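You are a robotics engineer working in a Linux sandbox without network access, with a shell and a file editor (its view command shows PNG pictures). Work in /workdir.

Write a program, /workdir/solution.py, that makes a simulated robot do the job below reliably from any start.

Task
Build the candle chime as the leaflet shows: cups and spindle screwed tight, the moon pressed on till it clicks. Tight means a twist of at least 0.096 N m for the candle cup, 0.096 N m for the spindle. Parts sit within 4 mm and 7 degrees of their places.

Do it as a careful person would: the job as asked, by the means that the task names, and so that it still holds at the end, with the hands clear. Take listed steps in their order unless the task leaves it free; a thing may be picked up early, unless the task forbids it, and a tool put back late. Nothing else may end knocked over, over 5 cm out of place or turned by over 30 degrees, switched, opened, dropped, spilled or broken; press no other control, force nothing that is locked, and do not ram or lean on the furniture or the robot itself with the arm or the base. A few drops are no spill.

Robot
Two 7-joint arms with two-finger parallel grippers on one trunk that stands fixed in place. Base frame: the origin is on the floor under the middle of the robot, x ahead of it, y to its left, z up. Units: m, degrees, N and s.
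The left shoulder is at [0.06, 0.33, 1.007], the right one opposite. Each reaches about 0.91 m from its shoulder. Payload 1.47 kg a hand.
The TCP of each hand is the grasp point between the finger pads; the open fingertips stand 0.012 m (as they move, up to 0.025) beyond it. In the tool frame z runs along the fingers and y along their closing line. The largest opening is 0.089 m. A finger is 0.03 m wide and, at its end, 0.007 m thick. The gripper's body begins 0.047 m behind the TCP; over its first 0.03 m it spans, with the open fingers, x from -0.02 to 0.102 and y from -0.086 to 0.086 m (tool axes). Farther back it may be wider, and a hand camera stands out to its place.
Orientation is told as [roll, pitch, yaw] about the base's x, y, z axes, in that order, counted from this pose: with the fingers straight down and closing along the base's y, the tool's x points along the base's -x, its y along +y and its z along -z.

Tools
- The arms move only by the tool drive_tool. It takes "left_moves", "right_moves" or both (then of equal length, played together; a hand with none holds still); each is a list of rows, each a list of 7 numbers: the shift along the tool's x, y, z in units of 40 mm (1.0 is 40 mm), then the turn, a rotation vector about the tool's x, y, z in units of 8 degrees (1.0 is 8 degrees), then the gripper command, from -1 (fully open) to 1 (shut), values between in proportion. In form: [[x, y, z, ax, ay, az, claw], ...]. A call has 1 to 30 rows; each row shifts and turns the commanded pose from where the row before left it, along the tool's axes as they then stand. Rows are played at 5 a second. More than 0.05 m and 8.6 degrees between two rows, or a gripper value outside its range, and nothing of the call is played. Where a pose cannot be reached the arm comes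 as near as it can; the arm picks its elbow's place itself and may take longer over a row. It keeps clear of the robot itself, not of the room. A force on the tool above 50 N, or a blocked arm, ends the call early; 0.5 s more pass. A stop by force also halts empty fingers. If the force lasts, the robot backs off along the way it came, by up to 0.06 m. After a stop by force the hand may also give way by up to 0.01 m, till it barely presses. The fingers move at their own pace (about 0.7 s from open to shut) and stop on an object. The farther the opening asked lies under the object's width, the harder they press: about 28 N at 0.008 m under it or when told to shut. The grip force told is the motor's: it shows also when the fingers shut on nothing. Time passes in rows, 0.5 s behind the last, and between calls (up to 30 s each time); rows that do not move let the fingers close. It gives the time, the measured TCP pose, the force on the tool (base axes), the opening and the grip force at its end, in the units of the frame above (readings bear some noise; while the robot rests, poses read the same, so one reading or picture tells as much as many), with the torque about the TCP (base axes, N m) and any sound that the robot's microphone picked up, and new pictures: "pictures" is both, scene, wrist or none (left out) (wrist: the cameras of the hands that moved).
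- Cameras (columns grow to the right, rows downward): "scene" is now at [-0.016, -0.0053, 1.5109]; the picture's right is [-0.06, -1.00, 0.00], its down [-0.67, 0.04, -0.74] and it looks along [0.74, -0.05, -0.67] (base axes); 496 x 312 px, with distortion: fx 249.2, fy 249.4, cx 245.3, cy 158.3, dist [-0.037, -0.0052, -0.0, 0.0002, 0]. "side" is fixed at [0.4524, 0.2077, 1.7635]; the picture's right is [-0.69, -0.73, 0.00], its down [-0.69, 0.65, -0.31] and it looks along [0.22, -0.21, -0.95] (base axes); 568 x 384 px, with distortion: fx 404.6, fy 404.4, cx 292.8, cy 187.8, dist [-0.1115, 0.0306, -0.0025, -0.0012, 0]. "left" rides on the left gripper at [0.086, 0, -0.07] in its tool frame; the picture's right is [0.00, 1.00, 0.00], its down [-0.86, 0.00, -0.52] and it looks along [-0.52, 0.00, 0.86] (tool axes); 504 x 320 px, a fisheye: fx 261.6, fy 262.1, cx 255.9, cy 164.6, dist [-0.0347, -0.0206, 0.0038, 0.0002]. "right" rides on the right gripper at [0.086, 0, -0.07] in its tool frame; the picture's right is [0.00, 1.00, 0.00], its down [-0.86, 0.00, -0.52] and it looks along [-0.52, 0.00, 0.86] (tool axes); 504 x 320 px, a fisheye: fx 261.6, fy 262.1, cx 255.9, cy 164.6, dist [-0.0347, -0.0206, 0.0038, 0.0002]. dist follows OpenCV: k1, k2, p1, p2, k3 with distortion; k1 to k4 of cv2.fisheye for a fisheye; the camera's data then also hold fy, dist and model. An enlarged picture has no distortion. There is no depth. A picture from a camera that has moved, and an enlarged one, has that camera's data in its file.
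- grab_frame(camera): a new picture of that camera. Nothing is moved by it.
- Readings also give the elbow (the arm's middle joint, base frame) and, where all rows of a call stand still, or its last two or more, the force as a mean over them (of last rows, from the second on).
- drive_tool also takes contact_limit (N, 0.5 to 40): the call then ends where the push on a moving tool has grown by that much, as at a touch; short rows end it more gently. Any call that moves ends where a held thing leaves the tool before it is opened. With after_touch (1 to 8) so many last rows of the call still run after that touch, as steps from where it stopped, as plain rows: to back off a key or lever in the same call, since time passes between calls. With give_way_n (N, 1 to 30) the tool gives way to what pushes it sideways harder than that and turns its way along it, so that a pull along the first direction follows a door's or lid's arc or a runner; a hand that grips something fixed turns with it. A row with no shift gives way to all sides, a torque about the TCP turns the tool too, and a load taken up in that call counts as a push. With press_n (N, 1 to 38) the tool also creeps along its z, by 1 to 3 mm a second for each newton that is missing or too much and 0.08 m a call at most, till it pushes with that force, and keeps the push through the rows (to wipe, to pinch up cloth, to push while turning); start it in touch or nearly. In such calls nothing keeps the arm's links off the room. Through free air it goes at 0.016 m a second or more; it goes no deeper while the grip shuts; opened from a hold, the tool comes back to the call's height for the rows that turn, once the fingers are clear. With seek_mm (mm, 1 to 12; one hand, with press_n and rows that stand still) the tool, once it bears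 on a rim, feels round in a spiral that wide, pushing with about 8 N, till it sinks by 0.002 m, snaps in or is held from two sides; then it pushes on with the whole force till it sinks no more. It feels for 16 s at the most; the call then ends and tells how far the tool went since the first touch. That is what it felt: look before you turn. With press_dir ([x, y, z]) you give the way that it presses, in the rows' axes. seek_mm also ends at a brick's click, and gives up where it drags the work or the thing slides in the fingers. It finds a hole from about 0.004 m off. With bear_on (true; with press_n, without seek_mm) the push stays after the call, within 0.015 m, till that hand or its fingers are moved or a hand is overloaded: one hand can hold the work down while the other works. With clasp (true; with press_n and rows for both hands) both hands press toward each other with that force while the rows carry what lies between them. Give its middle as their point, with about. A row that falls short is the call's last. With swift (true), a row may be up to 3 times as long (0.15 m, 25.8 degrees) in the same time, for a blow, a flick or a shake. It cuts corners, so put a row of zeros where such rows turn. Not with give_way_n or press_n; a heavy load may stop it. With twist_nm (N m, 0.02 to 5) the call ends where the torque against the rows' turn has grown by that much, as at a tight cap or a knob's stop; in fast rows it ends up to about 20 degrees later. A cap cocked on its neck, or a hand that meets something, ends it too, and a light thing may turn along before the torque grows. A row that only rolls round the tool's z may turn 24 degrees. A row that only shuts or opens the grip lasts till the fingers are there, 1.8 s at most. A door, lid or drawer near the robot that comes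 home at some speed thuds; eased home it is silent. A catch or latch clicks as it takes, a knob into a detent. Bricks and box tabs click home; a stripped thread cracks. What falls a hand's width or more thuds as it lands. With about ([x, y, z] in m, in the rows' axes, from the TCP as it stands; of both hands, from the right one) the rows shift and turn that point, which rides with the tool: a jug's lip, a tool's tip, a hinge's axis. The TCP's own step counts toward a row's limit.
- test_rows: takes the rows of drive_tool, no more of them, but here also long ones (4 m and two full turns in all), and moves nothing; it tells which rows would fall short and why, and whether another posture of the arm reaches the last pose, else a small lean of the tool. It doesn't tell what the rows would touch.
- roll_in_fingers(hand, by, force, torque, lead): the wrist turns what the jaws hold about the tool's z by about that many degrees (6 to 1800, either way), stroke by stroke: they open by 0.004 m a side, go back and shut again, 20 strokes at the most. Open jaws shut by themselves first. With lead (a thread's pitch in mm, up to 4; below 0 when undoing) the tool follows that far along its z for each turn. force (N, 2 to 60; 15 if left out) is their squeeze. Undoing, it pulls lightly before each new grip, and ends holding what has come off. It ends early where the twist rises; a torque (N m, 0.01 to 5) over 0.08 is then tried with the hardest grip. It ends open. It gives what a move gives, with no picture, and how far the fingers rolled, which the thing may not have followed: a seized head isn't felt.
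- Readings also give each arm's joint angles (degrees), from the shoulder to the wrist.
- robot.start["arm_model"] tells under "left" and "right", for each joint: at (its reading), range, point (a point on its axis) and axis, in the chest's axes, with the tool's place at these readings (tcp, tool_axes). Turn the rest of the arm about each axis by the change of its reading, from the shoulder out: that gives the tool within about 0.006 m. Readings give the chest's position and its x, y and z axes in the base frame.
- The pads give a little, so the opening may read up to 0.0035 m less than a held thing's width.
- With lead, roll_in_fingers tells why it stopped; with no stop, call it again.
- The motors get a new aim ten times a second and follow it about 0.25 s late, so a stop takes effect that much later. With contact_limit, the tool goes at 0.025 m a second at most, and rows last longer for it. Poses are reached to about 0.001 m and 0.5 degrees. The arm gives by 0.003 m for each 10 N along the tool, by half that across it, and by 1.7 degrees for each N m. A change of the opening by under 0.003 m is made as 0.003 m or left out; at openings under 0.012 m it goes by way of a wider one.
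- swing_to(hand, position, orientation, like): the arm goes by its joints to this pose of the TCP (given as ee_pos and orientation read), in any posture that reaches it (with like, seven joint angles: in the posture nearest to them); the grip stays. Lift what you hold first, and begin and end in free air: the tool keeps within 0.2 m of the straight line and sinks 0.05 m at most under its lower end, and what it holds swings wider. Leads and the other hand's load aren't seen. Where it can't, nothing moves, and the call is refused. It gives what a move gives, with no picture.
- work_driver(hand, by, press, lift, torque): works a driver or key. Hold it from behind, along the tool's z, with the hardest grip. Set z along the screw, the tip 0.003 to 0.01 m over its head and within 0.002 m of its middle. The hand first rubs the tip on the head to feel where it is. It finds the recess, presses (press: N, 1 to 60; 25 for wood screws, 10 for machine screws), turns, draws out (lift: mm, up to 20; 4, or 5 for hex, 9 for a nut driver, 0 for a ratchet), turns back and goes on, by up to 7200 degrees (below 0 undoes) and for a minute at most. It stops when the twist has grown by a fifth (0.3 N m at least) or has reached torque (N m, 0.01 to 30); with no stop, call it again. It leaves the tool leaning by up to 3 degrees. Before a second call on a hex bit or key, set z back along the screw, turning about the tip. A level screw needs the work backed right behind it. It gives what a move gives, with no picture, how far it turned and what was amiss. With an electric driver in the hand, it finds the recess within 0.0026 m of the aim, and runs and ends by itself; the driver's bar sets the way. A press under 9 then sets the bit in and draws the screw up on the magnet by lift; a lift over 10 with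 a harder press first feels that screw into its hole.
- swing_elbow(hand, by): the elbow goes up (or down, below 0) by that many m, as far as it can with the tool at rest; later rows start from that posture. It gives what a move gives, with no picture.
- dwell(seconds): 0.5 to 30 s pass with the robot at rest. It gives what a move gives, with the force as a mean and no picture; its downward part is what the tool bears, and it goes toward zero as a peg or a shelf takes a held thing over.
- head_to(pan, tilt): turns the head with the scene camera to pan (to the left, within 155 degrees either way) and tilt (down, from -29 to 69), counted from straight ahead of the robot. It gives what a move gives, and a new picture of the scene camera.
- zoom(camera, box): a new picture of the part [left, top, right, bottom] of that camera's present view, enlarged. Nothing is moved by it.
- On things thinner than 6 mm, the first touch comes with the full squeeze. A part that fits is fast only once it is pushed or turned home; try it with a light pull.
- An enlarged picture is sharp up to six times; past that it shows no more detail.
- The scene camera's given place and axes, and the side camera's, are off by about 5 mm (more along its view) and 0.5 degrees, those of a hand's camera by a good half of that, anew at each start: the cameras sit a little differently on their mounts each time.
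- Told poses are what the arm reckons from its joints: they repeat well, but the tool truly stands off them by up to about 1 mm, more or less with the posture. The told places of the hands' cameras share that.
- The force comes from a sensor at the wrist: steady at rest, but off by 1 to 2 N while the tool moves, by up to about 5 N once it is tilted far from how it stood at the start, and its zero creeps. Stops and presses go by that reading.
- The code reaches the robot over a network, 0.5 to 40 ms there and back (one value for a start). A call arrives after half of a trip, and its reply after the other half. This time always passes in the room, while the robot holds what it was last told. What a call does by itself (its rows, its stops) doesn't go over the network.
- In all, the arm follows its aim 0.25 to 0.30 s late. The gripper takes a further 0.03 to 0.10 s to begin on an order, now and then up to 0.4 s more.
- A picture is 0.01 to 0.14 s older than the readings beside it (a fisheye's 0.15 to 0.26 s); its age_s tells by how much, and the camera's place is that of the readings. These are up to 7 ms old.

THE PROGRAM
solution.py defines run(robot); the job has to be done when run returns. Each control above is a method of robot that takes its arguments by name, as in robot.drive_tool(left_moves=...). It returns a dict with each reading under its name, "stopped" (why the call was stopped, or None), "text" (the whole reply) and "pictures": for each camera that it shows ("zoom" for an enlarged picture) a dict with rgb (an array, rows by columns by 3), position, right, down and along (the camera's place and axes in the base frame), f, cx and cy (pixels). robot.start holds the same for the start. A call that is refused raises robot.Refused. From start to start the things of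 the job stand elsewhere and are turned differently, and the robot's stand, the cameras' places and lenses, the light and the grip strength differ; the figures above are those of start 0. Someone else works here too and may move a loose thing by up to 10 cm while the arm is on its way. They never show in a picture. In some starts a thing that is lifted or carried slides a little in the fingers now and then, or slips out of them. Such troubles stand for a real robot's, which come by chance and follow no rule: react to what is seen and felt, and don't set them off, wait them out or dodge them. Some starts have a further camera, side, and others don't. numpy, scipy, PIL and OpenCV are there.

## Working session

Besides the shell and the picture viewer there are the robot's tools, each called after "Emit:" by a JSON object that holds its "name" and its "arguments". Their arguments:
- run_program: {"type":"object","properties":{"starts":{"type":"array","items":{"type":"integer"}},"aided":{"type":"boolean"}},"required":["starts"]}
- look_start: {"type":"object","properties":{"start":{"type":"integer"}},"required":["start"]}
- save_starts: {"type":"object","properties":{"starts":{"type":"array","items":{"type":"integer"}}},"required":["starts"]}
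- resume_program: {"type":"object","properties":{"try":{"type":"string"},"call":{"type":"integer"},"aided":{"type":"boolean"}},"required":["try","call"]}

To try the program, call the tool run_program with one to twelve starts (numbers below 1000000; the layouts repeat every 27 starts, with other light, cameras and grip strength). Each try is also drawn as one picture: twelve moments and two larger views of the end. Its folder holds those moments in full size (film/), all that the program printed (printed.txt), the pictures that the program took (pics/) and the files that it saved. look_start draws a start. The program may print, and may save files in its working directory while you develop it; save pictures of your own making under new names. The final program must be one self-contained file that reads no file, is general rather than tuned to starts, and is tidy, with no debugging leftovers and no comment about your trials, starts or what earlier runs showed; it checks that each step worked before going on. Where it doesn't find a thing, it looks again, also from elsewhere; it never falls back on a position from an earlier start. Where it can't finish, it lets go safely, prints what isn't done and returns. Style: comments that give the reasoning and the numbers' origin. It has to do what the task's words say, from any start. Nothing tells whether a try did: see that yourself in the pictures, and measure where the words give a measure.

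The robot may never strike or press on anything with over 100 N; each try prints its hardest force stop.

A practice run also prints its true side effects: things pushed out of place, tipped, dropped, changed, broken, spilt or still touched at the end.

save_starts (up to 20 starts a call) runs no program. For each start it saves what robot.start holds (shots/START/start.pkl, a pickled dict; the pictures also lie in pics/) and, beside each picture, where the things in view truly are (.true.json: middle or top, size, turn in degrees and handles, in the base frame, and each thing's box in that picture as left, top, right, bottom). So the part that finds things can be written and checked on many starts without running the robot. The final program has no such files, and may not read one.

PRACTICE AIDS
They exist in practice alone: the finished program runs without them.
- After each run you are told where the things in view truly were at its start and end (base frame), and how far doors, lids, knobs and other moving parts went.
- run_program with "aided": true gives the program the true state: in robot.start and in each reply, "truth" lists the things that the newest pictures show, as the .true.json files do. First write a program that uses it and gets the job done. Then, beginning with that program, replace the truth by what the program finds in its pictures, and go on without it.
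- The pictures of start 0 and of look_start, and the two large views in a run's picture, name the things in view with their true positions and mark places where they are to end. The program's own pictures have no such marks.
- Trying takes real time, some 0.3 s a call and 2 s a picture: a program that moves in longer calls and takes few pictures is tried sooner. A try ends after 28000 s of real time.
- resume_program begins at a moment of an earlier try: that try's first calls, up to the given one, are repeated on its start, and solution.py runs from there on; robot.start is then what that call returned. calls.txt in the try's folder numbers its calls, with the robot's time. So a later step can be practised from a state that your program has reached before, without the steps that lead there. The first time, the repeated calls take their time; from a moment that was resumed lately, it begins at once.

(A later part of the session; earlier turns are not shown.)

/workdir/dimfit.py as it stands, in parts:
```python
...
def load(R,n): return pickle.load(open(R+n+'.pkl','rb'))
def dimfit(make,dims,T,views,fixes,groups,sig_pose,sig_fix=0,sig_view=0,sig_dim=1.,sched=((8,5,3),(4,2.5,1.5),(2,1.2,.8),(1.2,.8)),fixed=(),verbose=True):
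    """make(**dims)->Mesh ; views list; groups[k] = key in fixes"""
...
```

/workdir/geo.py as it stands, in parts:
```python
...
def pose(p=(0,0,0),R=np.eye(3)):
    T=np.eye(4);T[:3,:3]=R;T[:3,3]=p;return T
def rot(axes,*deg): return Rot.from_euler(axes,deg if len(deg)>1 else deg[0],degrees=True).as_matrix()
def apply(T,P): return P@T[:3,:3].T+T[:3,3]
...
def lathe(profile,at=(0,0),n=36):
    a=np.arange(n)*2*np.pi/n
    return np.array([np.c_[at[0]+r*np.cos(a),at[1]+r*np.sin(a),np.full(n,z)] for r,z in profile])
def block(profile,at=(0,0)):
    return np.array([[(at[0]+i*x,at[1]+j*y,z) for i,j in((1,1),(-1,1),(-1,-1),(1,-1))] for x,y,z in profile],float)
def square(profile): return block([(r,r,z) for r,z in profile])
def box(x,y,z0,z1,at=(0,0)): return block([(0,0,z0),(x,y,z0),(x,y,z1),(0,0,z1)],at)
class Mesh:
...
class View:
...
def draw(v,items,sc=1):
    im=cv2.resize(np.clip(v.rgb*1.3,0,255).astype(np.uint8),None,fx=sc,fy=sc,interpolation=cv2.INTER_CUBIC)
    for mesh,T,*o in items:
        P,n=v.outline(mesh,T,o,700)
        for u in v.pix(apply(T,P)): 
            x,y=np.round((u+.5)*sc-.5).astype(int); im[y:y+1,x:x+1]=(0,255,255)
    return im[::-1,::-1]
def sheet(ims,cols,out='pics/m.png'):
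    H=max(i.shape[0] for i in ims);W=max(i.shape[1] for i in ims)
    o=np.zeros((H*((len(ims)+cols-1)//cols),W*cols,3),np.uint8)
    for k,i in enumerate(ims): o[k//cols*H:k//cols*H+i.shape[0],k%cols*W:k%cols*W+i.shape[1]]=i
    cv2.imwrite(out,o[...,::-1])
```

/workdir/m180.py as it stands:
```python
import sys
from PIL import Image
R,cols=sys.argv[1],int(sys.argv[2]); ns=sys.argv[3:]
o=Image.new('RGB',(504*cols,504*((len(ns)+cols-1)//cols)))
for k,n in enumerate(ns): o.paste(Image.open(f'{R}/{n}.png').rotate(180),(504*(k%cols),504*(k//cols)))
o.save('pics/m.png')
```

```bash
cd /workdir; R=$(ls -d runs/*|tail -1); echo $R; cat $R/printed.txt | sed 's/np.float64//g'; python3 m180.py $R 4 bar_top carrier_top moon_top cup_top bell_top strk_top star_top strk_side spindle_top vane_top rack_top fing22
```

```text
runs/009_start0
swing [ -3. -17.   0. 121.  -0.  76.  -3.] 0.0000 [-1.5, -17.1, -1.2, 120.8, -0.5, 76.4, -2.5] [ 0.0001 -0.0001  0.0002] None 3.8
swing [ 25.  37.  -4.  76. -12.  28.  22.] 0.0000 [25.8, 37.3, -4.9, 76.0, -11.5, 28.0, 21.2] [ 0.0002 -0.0003  0.0006] None 7.8
swing [ 8. 22. -1. 95. -6. 32. 11.] 0.0000 [7.8, 21.6, -1.0, 95.8, -5.8, 31.5, 11.0] [ 0.0004  0.0007 -0.0005] None 1.1
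swing [ 10.   1.  -0. 120.  -7.  35.  15.] 0.0000 [10.0, 0.4, -0.3, 120.3, -7.3, 34.7, 14.9] [-0.0007  0.     -0.0004] None 1.4
swing [ 15.  10.  -0. 104.  -5.  52.  18.] 0.0000 [12.4, 9.8, 2.8, 104.0, -5.7, 51.6, 18.2] [ 0.0002 -0.001  -0.0001] None 1.8
swing [ 23.  -4.   0. 119.  -1.  55.   3.] 0.0000 [18.2, -4.4, 4.8, 119.3, -0.2, 55.0, 2.9] [-0.0001  0.0007  0.0001] None 1.1
swing [ -5.   5.   0. 112.   3.  43.  -7.] 0.0000 [3.0, 5.1, -8.2, 112.3, 3.4, 42.9, -7.0] [ 0.0001 -0.0007 -0.0003] None 1.5
swing [ -5.   2.   0. 116.   3.  42.  -7.] 0.0000 [2.9, 2.2, -8.1, 115.8, 2.9, 42.2, -6.8] [ 0.0002 -0.0002 -0.0004] None 0.8
swing [  8.  22.  -1.  83. -10.  76. -81.] 0.0000 [4.8, 22.2, 2.4, 82.7, -11.0, 76.5, -80.3] [0.     0.0002 0.    ] None 2.2
swing [-1. 25.  0. 78.  0. 77. 89.] 0.0000 [0.0, 25.5, -1.0, 77.6, 0.5, 77.0, 88.9] [0.0001 0.0006 0.    ] None 4.0
swing [ -3. -17.  -0. 121.   0.  76.  -3.] 0.0000 [-3.4, -17.4, 0.4, 121.2, 0.2, 76.0, -3.1] [-0.0001 -0.0004 -0.0007] None 2.7
swing [10. 25. -0. 91. -0. 33.  0.] 0.0000 [9.8, 25.0, 0.4, 90.6, -1.0, 33.4, 0.9] [ 0.0001 -0.0002  0.    ] None 52.7
swing [  7.  10.  -0. 105.  -3.  44.   8.] 0.0000 [8.9, 10.4, -2.6, 105.4, -2.3, 44.3, 7.5] [-0.0002 -0.0012  0.0001] None 1.7
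swing [ 12.  29.  -0.  72.  -0.  79. -78.] 0.0000 [11.1, 29.1, 1.5, 72.1, -0.6, 78.7, -77.5] [ 0.0003 -0.0006  0.    ] None 2.4
swing [25. 12. -0. 88. -0. 80. 25.] 0.0000 [25.4, 12.3, -0.3, 88.1, 0.1, 79.5, 25.0] [-0.0001  0.0001 -0.0003] None 2.8
swing [ 36. -30. -11. 149.  71.  27.  87.] 0.0000 [35.6, -29.8, -11.1, 149.3, 71.7, 26.6, 86.0] [ 0.0004  0.0003 -0.0002] None 2.3
swing [28. 16.  0. 98.  0. 66. -2.] 0.0000 [27.0, 16.4, 1.5, 97.5, -0.5, 66.1, -1.4] [-0.0004  0.0014 -0.0006] None 35.6
[0.5486, -0.0697, 0.9587] [0.1, 0.0, -150.0] 0.0887
[0.5486, -0.0696, 0.9587] [0.1, 0.0, -150.0] 0.0396
[0.5486, -0.0696, 0.9587] [0.1, 0.0, -150.0] 0.0115
swing [ 28.  16.   0.  98.   0.  66. -92.] 0.0000 [25.1, 16.2, 3.4, 97.8, -1.0, 65.9, -91.2] [ 0.     -0.0003 -0.0003] None 2.6
[0.548, -0.0694, 0.9588] [0.1, 0.0, -60.0] 0.0884
[0.548, -0.0694, 0.9588] [0.1, 0.0, -60.0] 0.0403
[0.548, -0.0694, 0.9588] [0.1, 0.0, -60.0] 0.0124
```

View /workdir/pics/m.png

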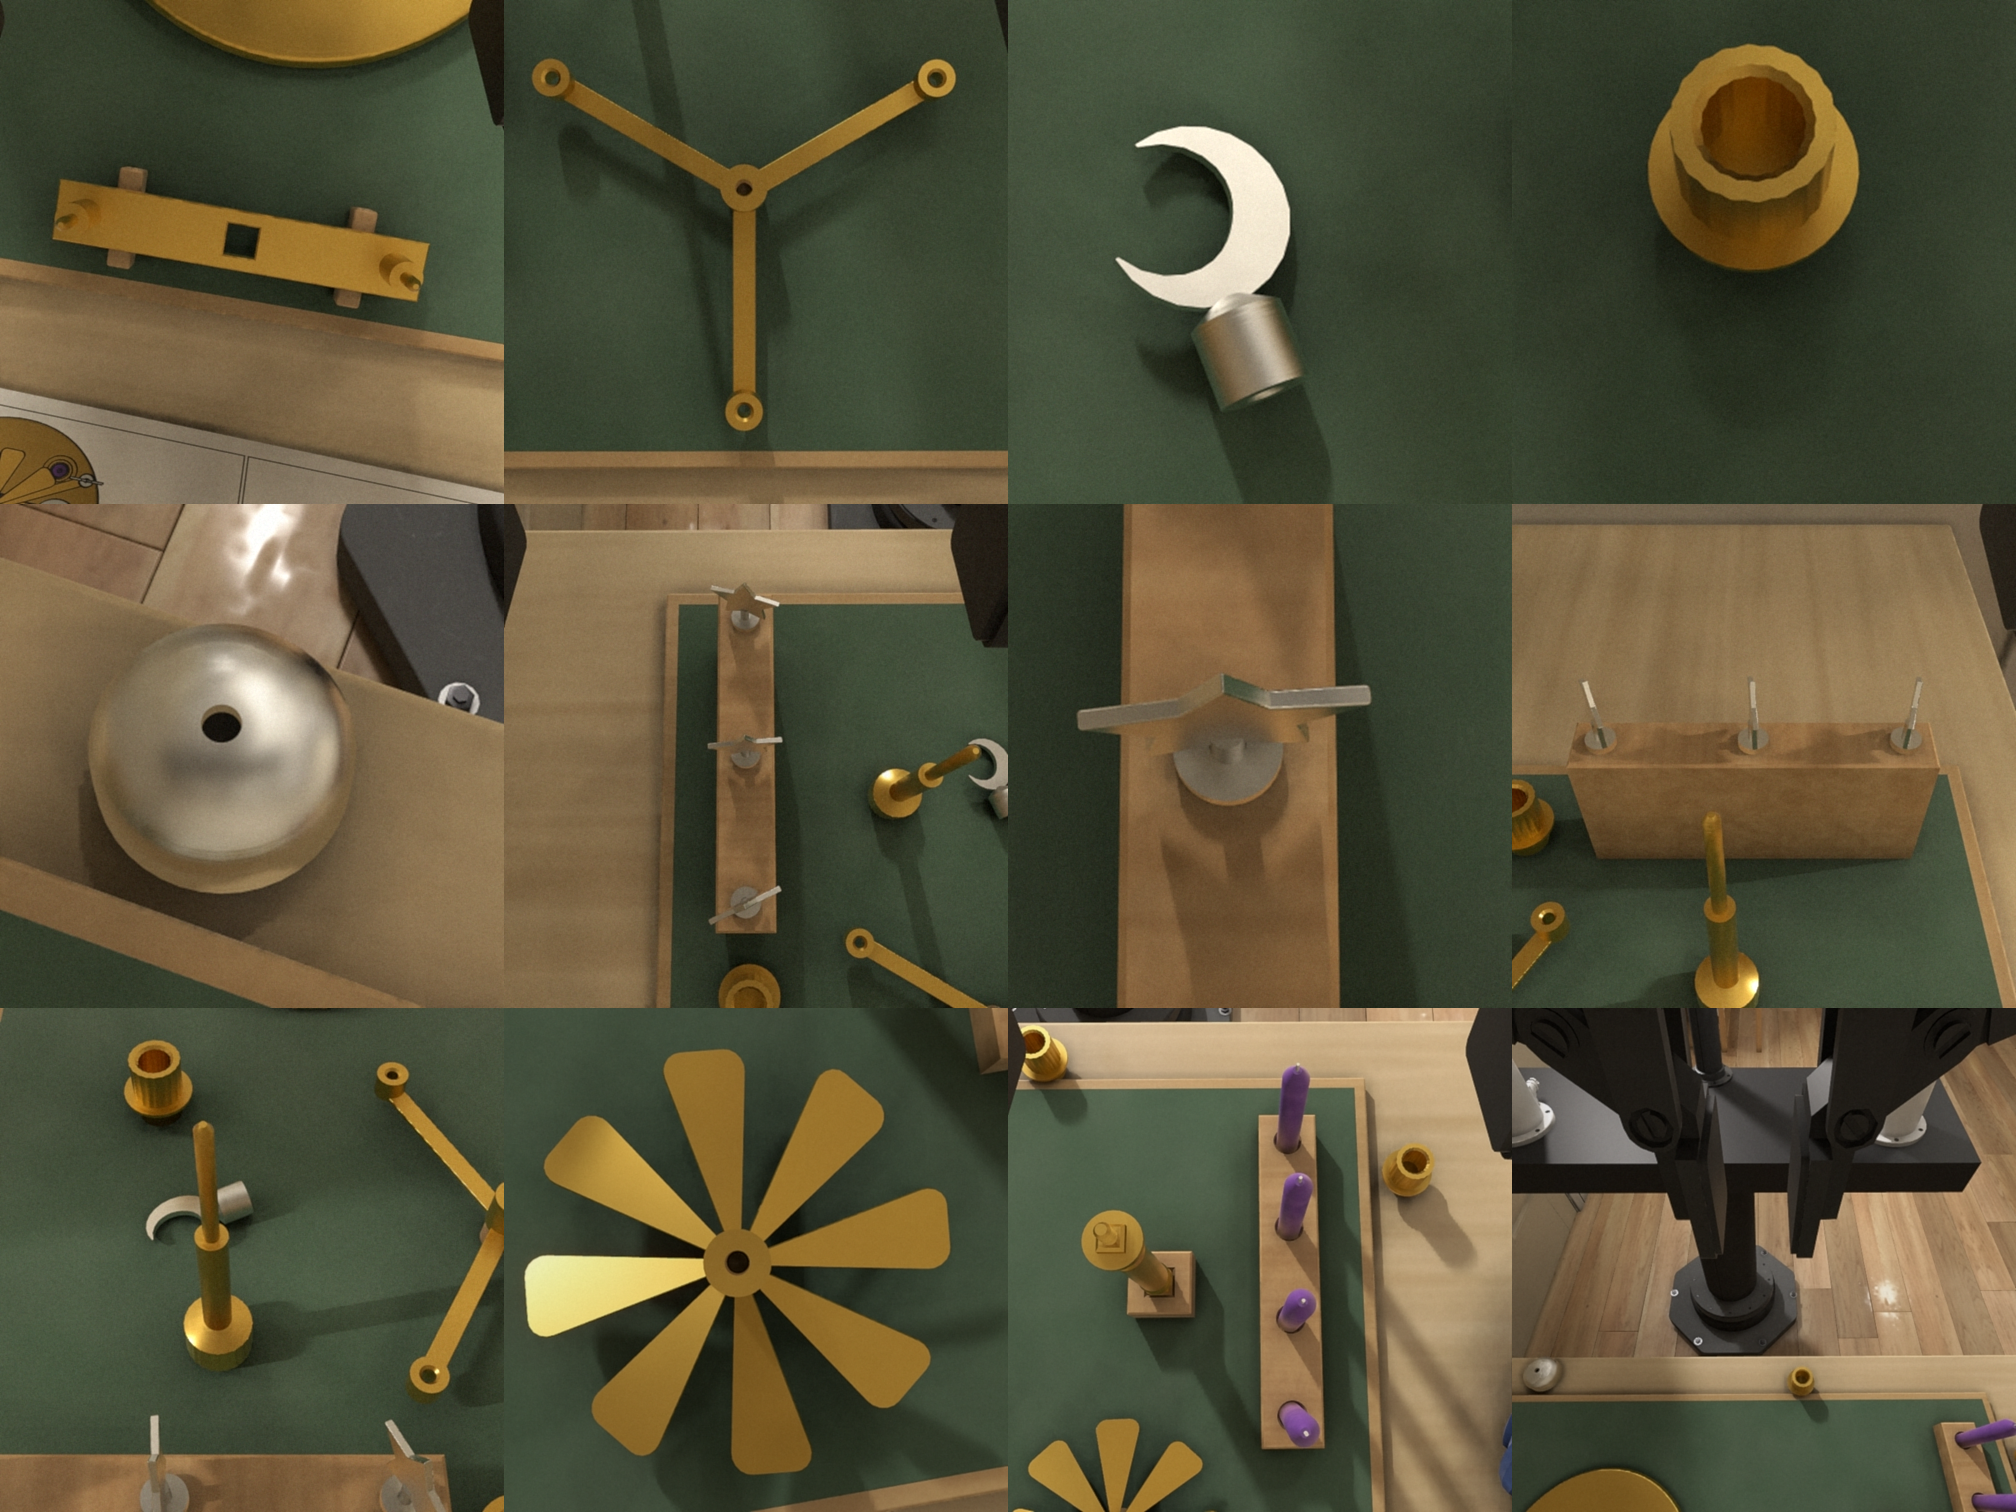

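```bash
cd /workdir; cat > models.py <<'E'
from geo import *
def turned(V,deg,axes='z'): return V@rot(axes,deg).T
def plate(outline,t,centre):
    o=np.array(outline,float); c=np.tile(centre,(len(o),1))
    return np.array([np.c_[p[:,0],np.full(len(o),y),p[:,1]] for p,y in((c,-t/2),(o,-t/2),(o,t/2),(c,t/2))])
def base(r=85,h=8,rb=2.5,s=42.43,sr=2.7,sh=8,q=13,qh=22,qc=1,hi=6.4,hc=1.5):
    a=np.radians([0,22,45,68,90])
    L=[lathe([(0,0),(r-1,0),(r,1)]+[(r-rb+rb*np.cos(t),h-rb+rb*np.sin(t)) for t in a]+[(0,h)],n=120),
       square([(q,h),(q,h+qh-qc),(q-qc,h+qh),(hi+hc,h+qh),(hi,h+qh-hc),(hi,h),(0,h)])]
    L+=[lathe([(sr,h),(sr,h+sh-1),(sr-.6,h+sh),(0,h+sh)],(i*s,j*s),18) for i in(1,-1) for j in(1,-1)]
    return Mesh(*L)
def cup(rf=9.5,z1=10,z2=12,z3=13.5,R=14.5,rb=10.5,h=31,rc=8,ri=6.5,c=1.5,fl=14):
    return Mesh(lathe([(0,0),(rf,0),(rf,z1),(R,z2),(R,z3),(rb,z3),(rb,h),(rc,h),(ri,h-c),(ri,fl),(0,fl)]))
def column(t=6,th=22,r=7.5,z1=113,z2=116,z3=119,R=11,k=5,kz=124,sr=2.9,h=135):
    ring=lambda z:[(r,z-2),(r+.7,z),(r,z+2)]
    return Mesh(square([(0,0),(t,0),(t,th),(0,th)]),lathe([(0,th),(r,th)]+ring(25)+ring(31)+ring(101.5)+ring(107.5)+[(r,z1),(R,z2),(R,z3),(0,z3)]),
      square([(k,z3),(k,kz-1.5),(k-1,kz),(0,kz)]),lathe([(sr,kz),(sr,h-1.2),(sr-.7,h),(0,h)],n=18))
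def bar(L=62,W=10,t=5,k=5.4,d=54,pr=5,ph=21,r=2,h=34,c=3):
    return Mesh(block([(k,k,0),(L,W,0),(L,W,t),(k,k,t),(k,k,0)]),*[lathe([(pr,t),(pr,ph),(r,ph),(r,h-c),(.6,h),(0,h)],(i*d,0),24) for i in(1,-1)])
def spindle(R=10,z1=14,z2=18,r=4.3,z3=68,rp=2.5,h=114,c=3):
    return Mesh(lathe([(0,0),(R,0),(R,z1),(r,z2),(r,z3),(rp,z3),(rp,h-c),(.8,h),(0,h)]))
def candle(r=6,z1=83,z2=90,rt=2,h=95):
    return Mesh(lathe([(0,0),(r,0),(r,z1),(rt,z2),(.5,z2),(.5,h),(0,h)]))
def bell(R=17.8,z1=5,r2=16.6,z2=10,r3=13.5,z3=14,r4=8,z4=16.3,hr=2.5,h=17):
    return Mesh(lathe([(0,14),(R-2,5),(R-1.5,0),(R,0),(R,z1),((R+r2)/2+.25,(z1+z2)/2),(r2,z2),((r2+r3)/2+.25,(z2+z3)/2+.2),(r3,z3),(r4,z4),(hr,h),(hr,h-2),(0,h-2)]))
def carrier(hr=7.5,h=16,hi=2.9,d=78,er=6,eh=9,ei=2.2,ec=3.3,aw=3.5,a0=.5,a1=2.5):
    L=[lathe([(hi,0),(hr,0),(hr,h),(hi,h),(hi,0)])]
    for a in(90,210,330):
        L+=[turned(lathe([(ei,0),(er,0),(er,eh),(ec,eh),(ei,eh-1.2),(ei,0)],(d,0),24),a),turned(box(d/2-5.5,aw,a0,a1,(d/2+.5,0)),a)]
    return Mesh(*L)
def striker(rr=1.75,cz=63,ct=3,cr=6,nr=1.75,sz=80.5,so=15,si=7,t=2):
    a=np.radians(90+36*np.arange(10)); r=np.where(np.arange(10)%2,si,so)
    return Mesh(lathe([(0,0),(rr,0),(rr,cz),(cr,cz),(cr,cz+ct),(nr,cz+ct),(nr,sz-si+1),(0,sz-si+1)],n=24),plate(np.c_[r*np.cos(a),sz+r*np.sin(a)],t,(0,sz)))
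def vane(hr=8,h=20,hi=2.9,w0=2.5,w1=11,r1=50,L=54,w2=8,bz=5,pitch=28,z0=0):
    o=[(7,-w0),(r1,-w1),(L,-w2),(L,w2),(r1,w1),(7,w0)]
    b=turned(plate(o,1,(30,0)),90+pitch,'x')+(0,0,bz)
    return Mesh(lathe([(hi,z0),(hr,z0),(hr,h),(hi,h),(hi,z0)]),*[turned(b,45*k) for k in range(8)])
def moon(hr=7,h=14,nz=17,nr=2,cz=28.5,ro=13,cx=0.,ri=10,ix=6,t=2.5,hi=2.6):
    # crescent = disc (cx,cz,ro) less disc (cx+ix,cz,ri)
    x=(ro*ro-ri*ri+ix*ix)/(2*ix); y=np.sqrt(ro*ro-x*x)
    a=np.linspace(np.arctan2(y,x),2*np.pi-np.arctan2(y,x),25); b=np.linspace(np.arctan2(y,x-ix),2*np.pi-np.arctan2(y,x-ix),25)
    O=np.c_[cx+ro*np.cos(a),cz+ro*np.sin(a)]; I=np.c_[cx+ix+ri*np.cos(b),cz+ri*np.sin(b)]
    V=np.stack([np.c_[p[:,0],np.full(25,s*t/2),p[:,1]] for p,s in((O,-1),(O,1),(I,1),(I,-1))],1)
    return Mesh(lathe([(0,10),(hi,10),(hi,0),(hr,0),(hr,h),(nr,nz),(0,nz)]),V)
def wood(x=75,y=11,h=66,c=1): return Mesh(block([(0,0,0),(x,y,0),(x,y,h-c),(x-c,y-c,h),(0,0,h)]))
import inspect
def defaults(f): return {k:float(p.default) for k,p in inspect.signature(f).parameters.items()}
E
cat > t1.py <<'E'
from dimfit import *
from models import *
R='runs/008_start0/';R2='runs/009_start0/'
names=['baseR%d'%k for k in range(8)]+['baseL%d'%k for k in range(5)]+['stud','socket']
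ds=[load(R,n) for n in names]; vs=[View(d['pic']) for d in ds]; gr=[d['hand'] for d in ds]
fx=pickle.load(open(R+'fix.pk','rb'))
T=pose([.692,-.04,.749])
dims,T,fx=dimfit(base,defaults(base),T,vs,fx,gr,[.005,.005,.002,0,0,.02],1,.0005,sig_dim=.3,sched=((8,5,3),(4,2.5,1.5),(2,1.2,.8),(1.2,.8)),fixed=['s','qc','rb'])
pickle.dump(fx,open(R+'fix2.pk','wb'))
m=base(**dims); ims=[draw(vs[13],[(m,T)])]
def job(f,T,names,sp=[.003,.003,.001,0,0,0],fixed=(),show=2,occ=(),w=14,**kw):
    print('==',f.__name__)
    ds=[load(r,n) for r,n in names]; vs=[View(d['pic']) for d in ds]; gr=[d['hand'] for d in ds]
    for v in vs: v.occ=occ
    d={**defaults(f),**kw}
    _,T,_=dimfit(f,d,T,vs,fx,gr,sp,0,.0007,sched=((w,w*.7,w*.5),(8,5,3)),fixed=list(d),verbose=False)
    d,T,_=dimfit(f,d,T,vs,fx,gr,sp,0,.0007,sched=((8,5,3),(5,3,2),(4,2.5,1.5),(2,1.2,.8)),fixed=fixed)
    m=f(**d); ims.extend(draw(v,[(m,T,*occ)]) for v in vs[:show]); return m,T
Z=lambda a:rot('z',a)
if __name__=='__main__':
    job(cup,pose([.526,.143,.74]),[(R,'cup_side')],fixed=['R','rc','ri','c','fl'])
    job(cup,pose([.645,-.198,.749]),[(R2,'cup_top'),(R2,'spindle_top'),(R,'carrier_side'),('runs/003_start0/','cup')][:3],[.01,.01,.001,0,0,0],show=1,w=30)
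    job(column,pose([.667,.22,.751]),[(R,'column_side'),(R,'coltop_side'),(R2,'rack_top'),(R2,'rack_side')],[.003,.003,.001,0,0,.02],fixed=['h'])
    job(bar,pose([.837,-.04,.759],Z(-90)),[(R,'bar_side'),(R2,'bar_top')],[.003,.003,.001,0,0,.02])
    job(spindle,pose([.662,-.30,.749]),[(R,'spindle_side'),(R2,'spindle_top'),(R2,'strk_top'),(R2,'strk_side')],[.01,.01,.001,0,0,0],w=25)
    job(candle,pose([.587,.29,.751]),[(R,'candle_side'),(R2,'rack_side')],show=1,fixed=['h'])
    job(bell,pose([.513,-.139,.74]),[(R,'bell_side'),(R2,'bell_top')])
    sheet(ims,4)
E
time python3 t1.py
```

```text
score 0.75 pos [ 0.6921 -0.0397  0.7496] rot [0.08 0.   0.  ] {'r': 83.98, 'h': 8.0, 'rb': 2.5, 's': 42.43, 'sr': 2.6, 'sh': 7.62, 'q': 12.89, 'qh': 21.81, 'qc': 1.0, 'hi': 6.27, 'hc': 1.53}
{'left': array([-1.78,  2.89,  6.66,  0.38, -0.2 ,  0.  ]), 'right': array([-2.78,  0.14, -3.3 ,  0.25, -0.09, -0.06])}
view off [[0.49, -0.01, -0.52], [0.02, 0.03, -1.15], [0.02, -0.72, 0.32], [-0.28, -0.52, -0.04], [-0.11, -0.3, 0.3], [-0.17, 0.31, 0.67], [-0.47, -0.14, 0.33], [-0.35, -0.23, 0.13], [-0.1, 0.11, -0.68], [0.05, 0.09, 0.47], [0.31, 0.85, -0.21], [0.02, -0.22, 0.31], [0.11, 0.91, 0.17], [0.73, 0.08, 0.02], [-0.28, -0.23, -0.17]]
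== cup
score 0.77 pos [0.5266 0.1423 0.7402] rot [0. 0. 0.] {'rf': 9.55, 'z1': 9.47, 'z2': 11.44, 'z3': 13.0, 'R': 14.5, 'rb': 10.59, 'h': 30.89, 'rc': 8.0, 'ri': 6.5, 'c': 1.5, 'fl': 14.0}
view off [[-0.09, -0.02, -0.11]]
== cup
score 0.15 pos [ 0.6447 -0.1953  0.75  ] rot [0. 0. 0.] {'rf': 10.48, 'z1': 10.0, 'z2': 11.79, 'z3': 13.41, 'R': 14.22, 'rb': 10.45, 'h': 31.34, 'rc': 8.04, 'ri': 6.61, 'c': 2.12, 'fl': 14.18}
view off [[0.42, 0.23, -0.29], [-0.49, -0.01, 0.2], [0.07, -0.22, -0.02]]
== column
topology th
topology th
topology th
topology th
score 0.70 pos [0.6682 0.22   0.7518] rot [0.05 0.   0.  ] {'t': 6.1, 'th': 22.0, 'r': 7.48, 'z1': 113.56, 'z2': 116.53, 'z3': 119.58, 'R': 10.95, 'k': 4.96, 'kz': 124.02, 'sr': 2.72, 'h': 135.0}
view off [[-1.52, -0.28, 0.17], [-0.33, 0.26, 0.07], [0.97, -0.08, -0.14], [0.86, 0.1, -0.18]]
== bar
topology t
topology ph
topology t
score 0.77 pos [ 0.8378 -0.0394  0.7592] rot [-89.94   0.     0.  ] {'L': 61.58, 'W': 9.98, 't': 4.45, 'k': 5.27, 'd': 53.37, 'pr': 2.89, 'ph': 21.12, 'r': 0.01, 'h': 33.43, 'c': 2.77}
view off [[-0.0, 0.27, -0.73], [0.07, -0.28, 0.33]]
== spindle
topology z3
score 0.82 pos [ 0.6522 -0.2995  0.7509] rot [0. 0. 0.] {'R': 11.96, 'z1': 14.61, 'z2': 18.53, 'r': 4.79, 'z3': 70.91, 'rp': 2.39, 'h': 114.26, 'c': 2.23}
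view off [[-0.14, 0.35, 0.38], [-0.19, -0.2, -0.21], [0.25, 0.07, -0.13], [0.08, -0.23, -0.5]]
== candle
score 0.70 pos [0.5868 0.2895 0.7533] rot [0. 0. 0.] {'r': 6.1, 'z1': 84.39, 'z2': 91.89, 'rt': 2.06, 'h': 95.0}
view off [[0.46, 0.49, -0.35], [-0.43, -0.49, -0.22]]
== bell
score 0.66 pos [ 0.5134 -0.1384  0.7412] rot [0. 0. 0.] {'R': 17.79, 'z1': 5.85, 'r2': 17.36, 'z2': 10.11, 'r3': 14.6, 'z3': 13.53, 'r4': 8.26, 'z4': 16.41, 'hr': 2.51, 'h': 16.81}
view off [[-0.07, 0.16, 0.08], [0.04, -0.15, -0.22]]
real	0m2.713s
user	0m4.615s
sys	0m0.191s
```

View /workdir/pics/m.png

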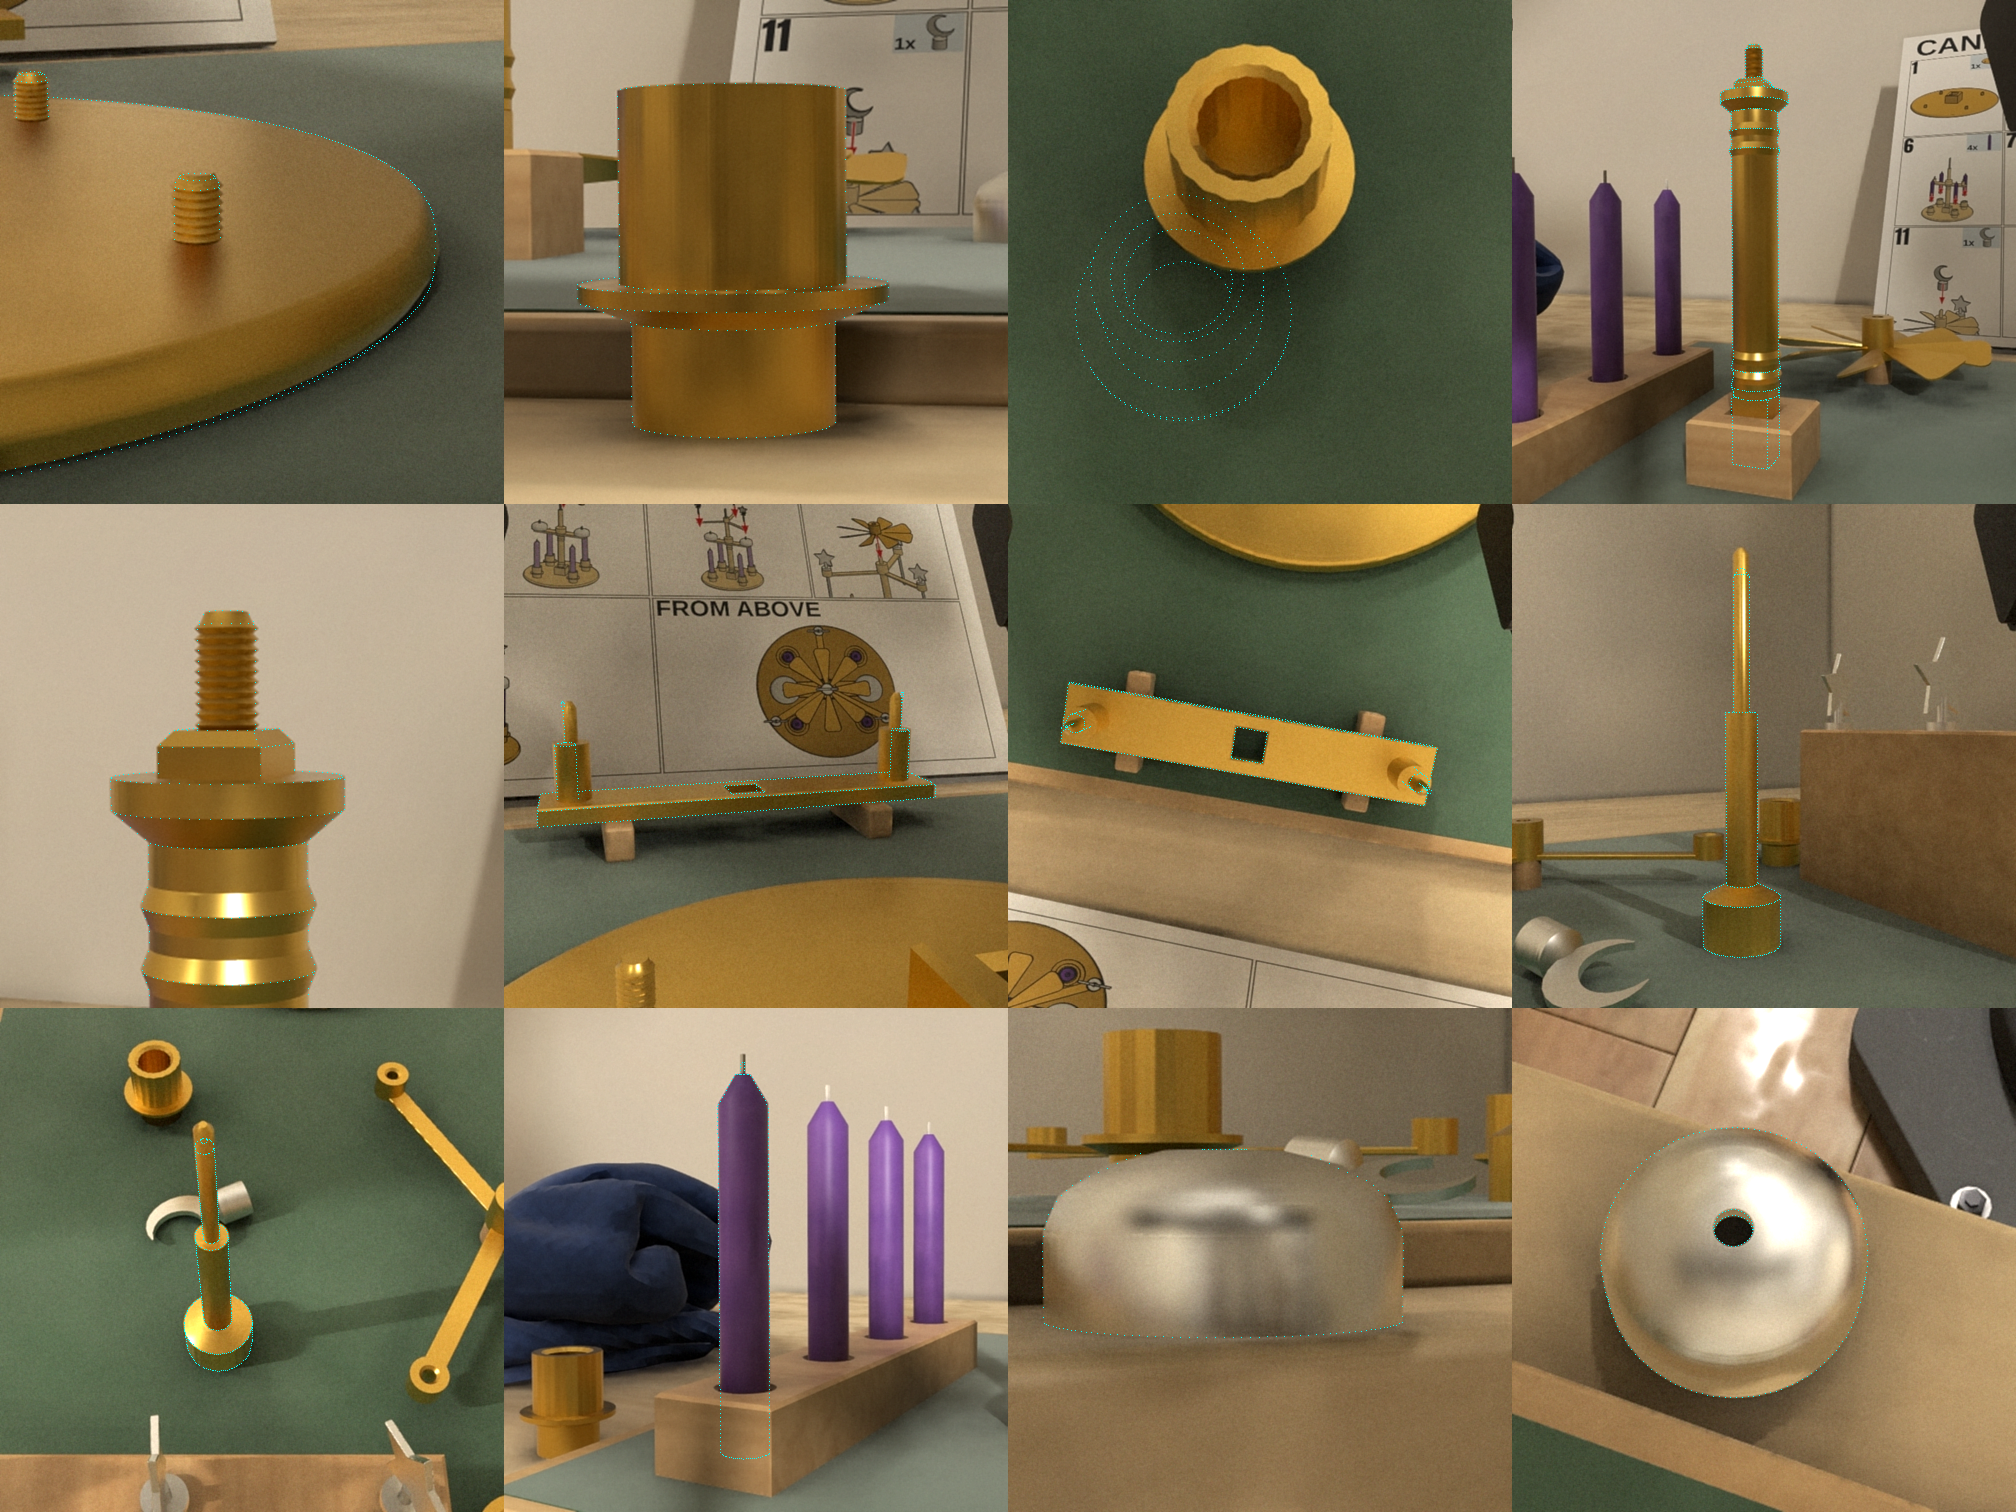

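```bash
cd /workdir; cat > t2.py <<'E'
from t1 import *
ims.clear()
job(cup,pose([.632,-.188,.749]),[(R2,'cup_top'),(R2,'spindle_top')],[.005,.005,.001,0,0,0],show=1,w=20,fixed=['rf','z1','z2','z3','h'],z1=9.5,z2=11.5,z3=13)
job(bar,pose([.837,-.04,.759],Z(-90)),[(R,'bar_side'),(R2,'bar_top')],[.003,.003,.001,0,0,.02],d=52,t=4.5,ph=21.2,show=1,w=8)
job(spindle,pose([.652,-.30,.749]),[(R,'spindle_side'),(R2,'spindle_top'),(R2,'strk_top'),(R2,'strk_side')],[.002,.002,.0005,0,0,0],show=1,R=12,z1=15,z2=19,r=4.8,z3=72,h=123)
job(carrier,pose([.782-.0195,-.255,.761],Z(-90)),[(R2,'carrier_top'),(R,'carrier_side'),(R2,'spindle_top')],[.003,.003,.001,0,0,.02],er=6.5)
job(vane,pose([.792,.2,.762]),[(R2,'vane_top'),(R,'vane_side'),(R,'column_side')][:2],[.003,.003,.001,0,0,.02],fixed=['z0'])
mw,Tw=job(wood,pose([.642,-.375,.749]),[(R2,'strk_side'),(R2,'strk_top'),(R,'spindle_side')],[.003,.003,.0003,0,0,.02],show=0)
job(striker,pose([.582,-.375,.753],Z(-105)),[(R,'star_side'),(R2,'strk_top'),(R2,'strk_side')],[.003,.003,.0003,0,0,.02],show=1,occ=[apply(Tw,mw.tris)],fixed=['rr'])
job(striker,pose([.642,-.375,.753],Z(-85)),[(R2,'star_top'),(R2,'strk_top'),(R2,'strk_side')],[.003,.003,.0003,0,0,.02],show=1,occ=[apply(Tw,mw.tris)],fixed=['rr'])
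job(wood,pose([.662,.29,.749]),[(R2,'rack_top'),(R2,'rack_side'),(R,'candle_side')],[.003,.003,.0003,0,0,.02],show=1,x=92,y=15,h=18)
job(wood,pose([.667,.22,.749]),[(R2,'rack_top'),(R2,'rack_side'),(R,'column_side')],[.003,.003,.0003,0,0,.02],show=1,x=17,y=17,h=18)
v=View(load(R2,'moon_top')['pic'],fx['right'])
for uv in [(1245-1008,350),(1195-1008,215),(1135-1008,145),(1117-1008,260),(1262-1008,398)]:
    d=v.ray([503-uv[0],503-uv[1]]); print(v.T[:3,3]+d*(.754-v.T[2,3])/d[2])
sheet(ims,4)
E
time python3 t2.py | grep -v -e topology -e 'view off'
```

```text
score 0.75 pos [ 0.6921 -0.0397  0.7496] rot [0.08 0.   0.  ] {'r': 83.98, 'h': 8.0, 'rb': 2.5, 's': 42.43, 'sr': 2.6, 'sh': 7.62, 'q': 12.89, 'qh': 21.81, 'qc': 1.0, 'hi': 6.27, 'hc': 1.53}
{'left': array([-1.78,  2.89,  6.66,  0.38, -0.2 ,  0.  ]), 'right': array([-2.78,  0.14, -3.3 ,  0.25, -0.09, -0.06])}
== cup
score 0.47 pos [ 0.6259 -0.1878  0.749 ] rot [0. 0. 0.] {'rf': 9.5, 'z1': 9.5, 'z2': 11.5, 'z3': 13.0, 'R': 14.45, 'rb': 10.45, 'h': 31.0, 'rc': 8.21, 'ri': 6.23, 'c': 1.26, 'fl': 13.51}
== bar
score 0.79 pos [ 0.8378 -0.0393  0.7596] rot [-89.95   0.     0.  ] {'L': 61.42, 'W': 9.94, 't': 4.47, 'k': 5.25, 'd': 51.48, 'pr': 4.96, 'ph': 21.74, 'r': 1.84, 'h': 33.59, 'c': 2.32}
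== spindle
score 0.83 pos [ 0.6524 -0.2996  0.7498] rot [0. 0. 0.] {'R': 11.99, 'z1': 14.79, 'z2': 18.74, 'r': 4.81, 'z3': 71.45, 'rp': 2.41, 'h': 121.19, 'c': 2.48}
== carrier
score 0.84 pos [ 0.7619 -0.2543  0.762 ] rot [-89.94   0.     0.  ] {'hr': 7.86, 'h': 15.62, 'hi': 2.62, 'd': 77.31, 'er': 6.46, 'eh': 9.89, 'ei': 2.69, 'ec': 3.29, 'aw': 4.05, 'a0': 1.59, 'a1': 1.7}
== vane
score 0.80 pos [0.7917 0.199  0.761 ] rot [0.04 0.   0.  ] {'hr': 7.92, 'h': 20.79, 'hi': 2.62, 'w0': 2.11, 'w1': 11.03, 'r1': 49.56, 'L': 53.54, 'w2': 7.85, 'bz': 5.4, 'pitch': 21.85, 'z0': 0.0}
== wood
score 0.78 pos [ 0.6425 -0.3747  0.7491] rot [0.15 0.   0.  ] {'x': 71.84, 'y': 11.96, 'h': 64.68, 'c': -0.01}
== striker
score 0.58 pos [ 0.5828 -0.3744  0.753 ] rot [-105.38    0.      0.  ] {'rr': 1.75, 'cz': 62.79, 'ct': 3.02, 'cr': 5.9, 'nr': 1.66, 'sz': 80.77, 'so': 14.51, 'si': 7.21, 't': 1.47}
== striker
score 0.64 pos [ 0.6422 -0.3741  0.753 ] rot [-84.92   0.     0.  ] {'rr': 1.75, 'cz': 62.85, 'ct': 2.61, 'cr': 5.98, 'nr': 1.9, 'sz': 80.58, 'so': 14.7, 'si': 7.4, 't': 1.9}
== wood
score 0.77 pos [0.662  0.2897 0.7495] rot [0.14 0.   0.  ] {'x': 90.69, 'y': 16.1, 'h': 18.91, 'c': -0.03}
== wood
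score 0.77 pos [0.6677 0.2199 0.7493] rot [0.39 0.   0.  ] {'x': 17.42, 'y': 16.96, 'h': 18.95, 'c': -0.01}
[ 0.6555 -0.2426  0.754 ]
[ 0.6357 -0.2499  0.754 ]
[ 0.6253 -0.2588  0.754 ]
[ 0.6424 -0.2613  0.754 ]
[ 0.6624 -0.2401  0.754 ]
real	0m2.426s
user	0m4.079s
sys	0m0.124s
```

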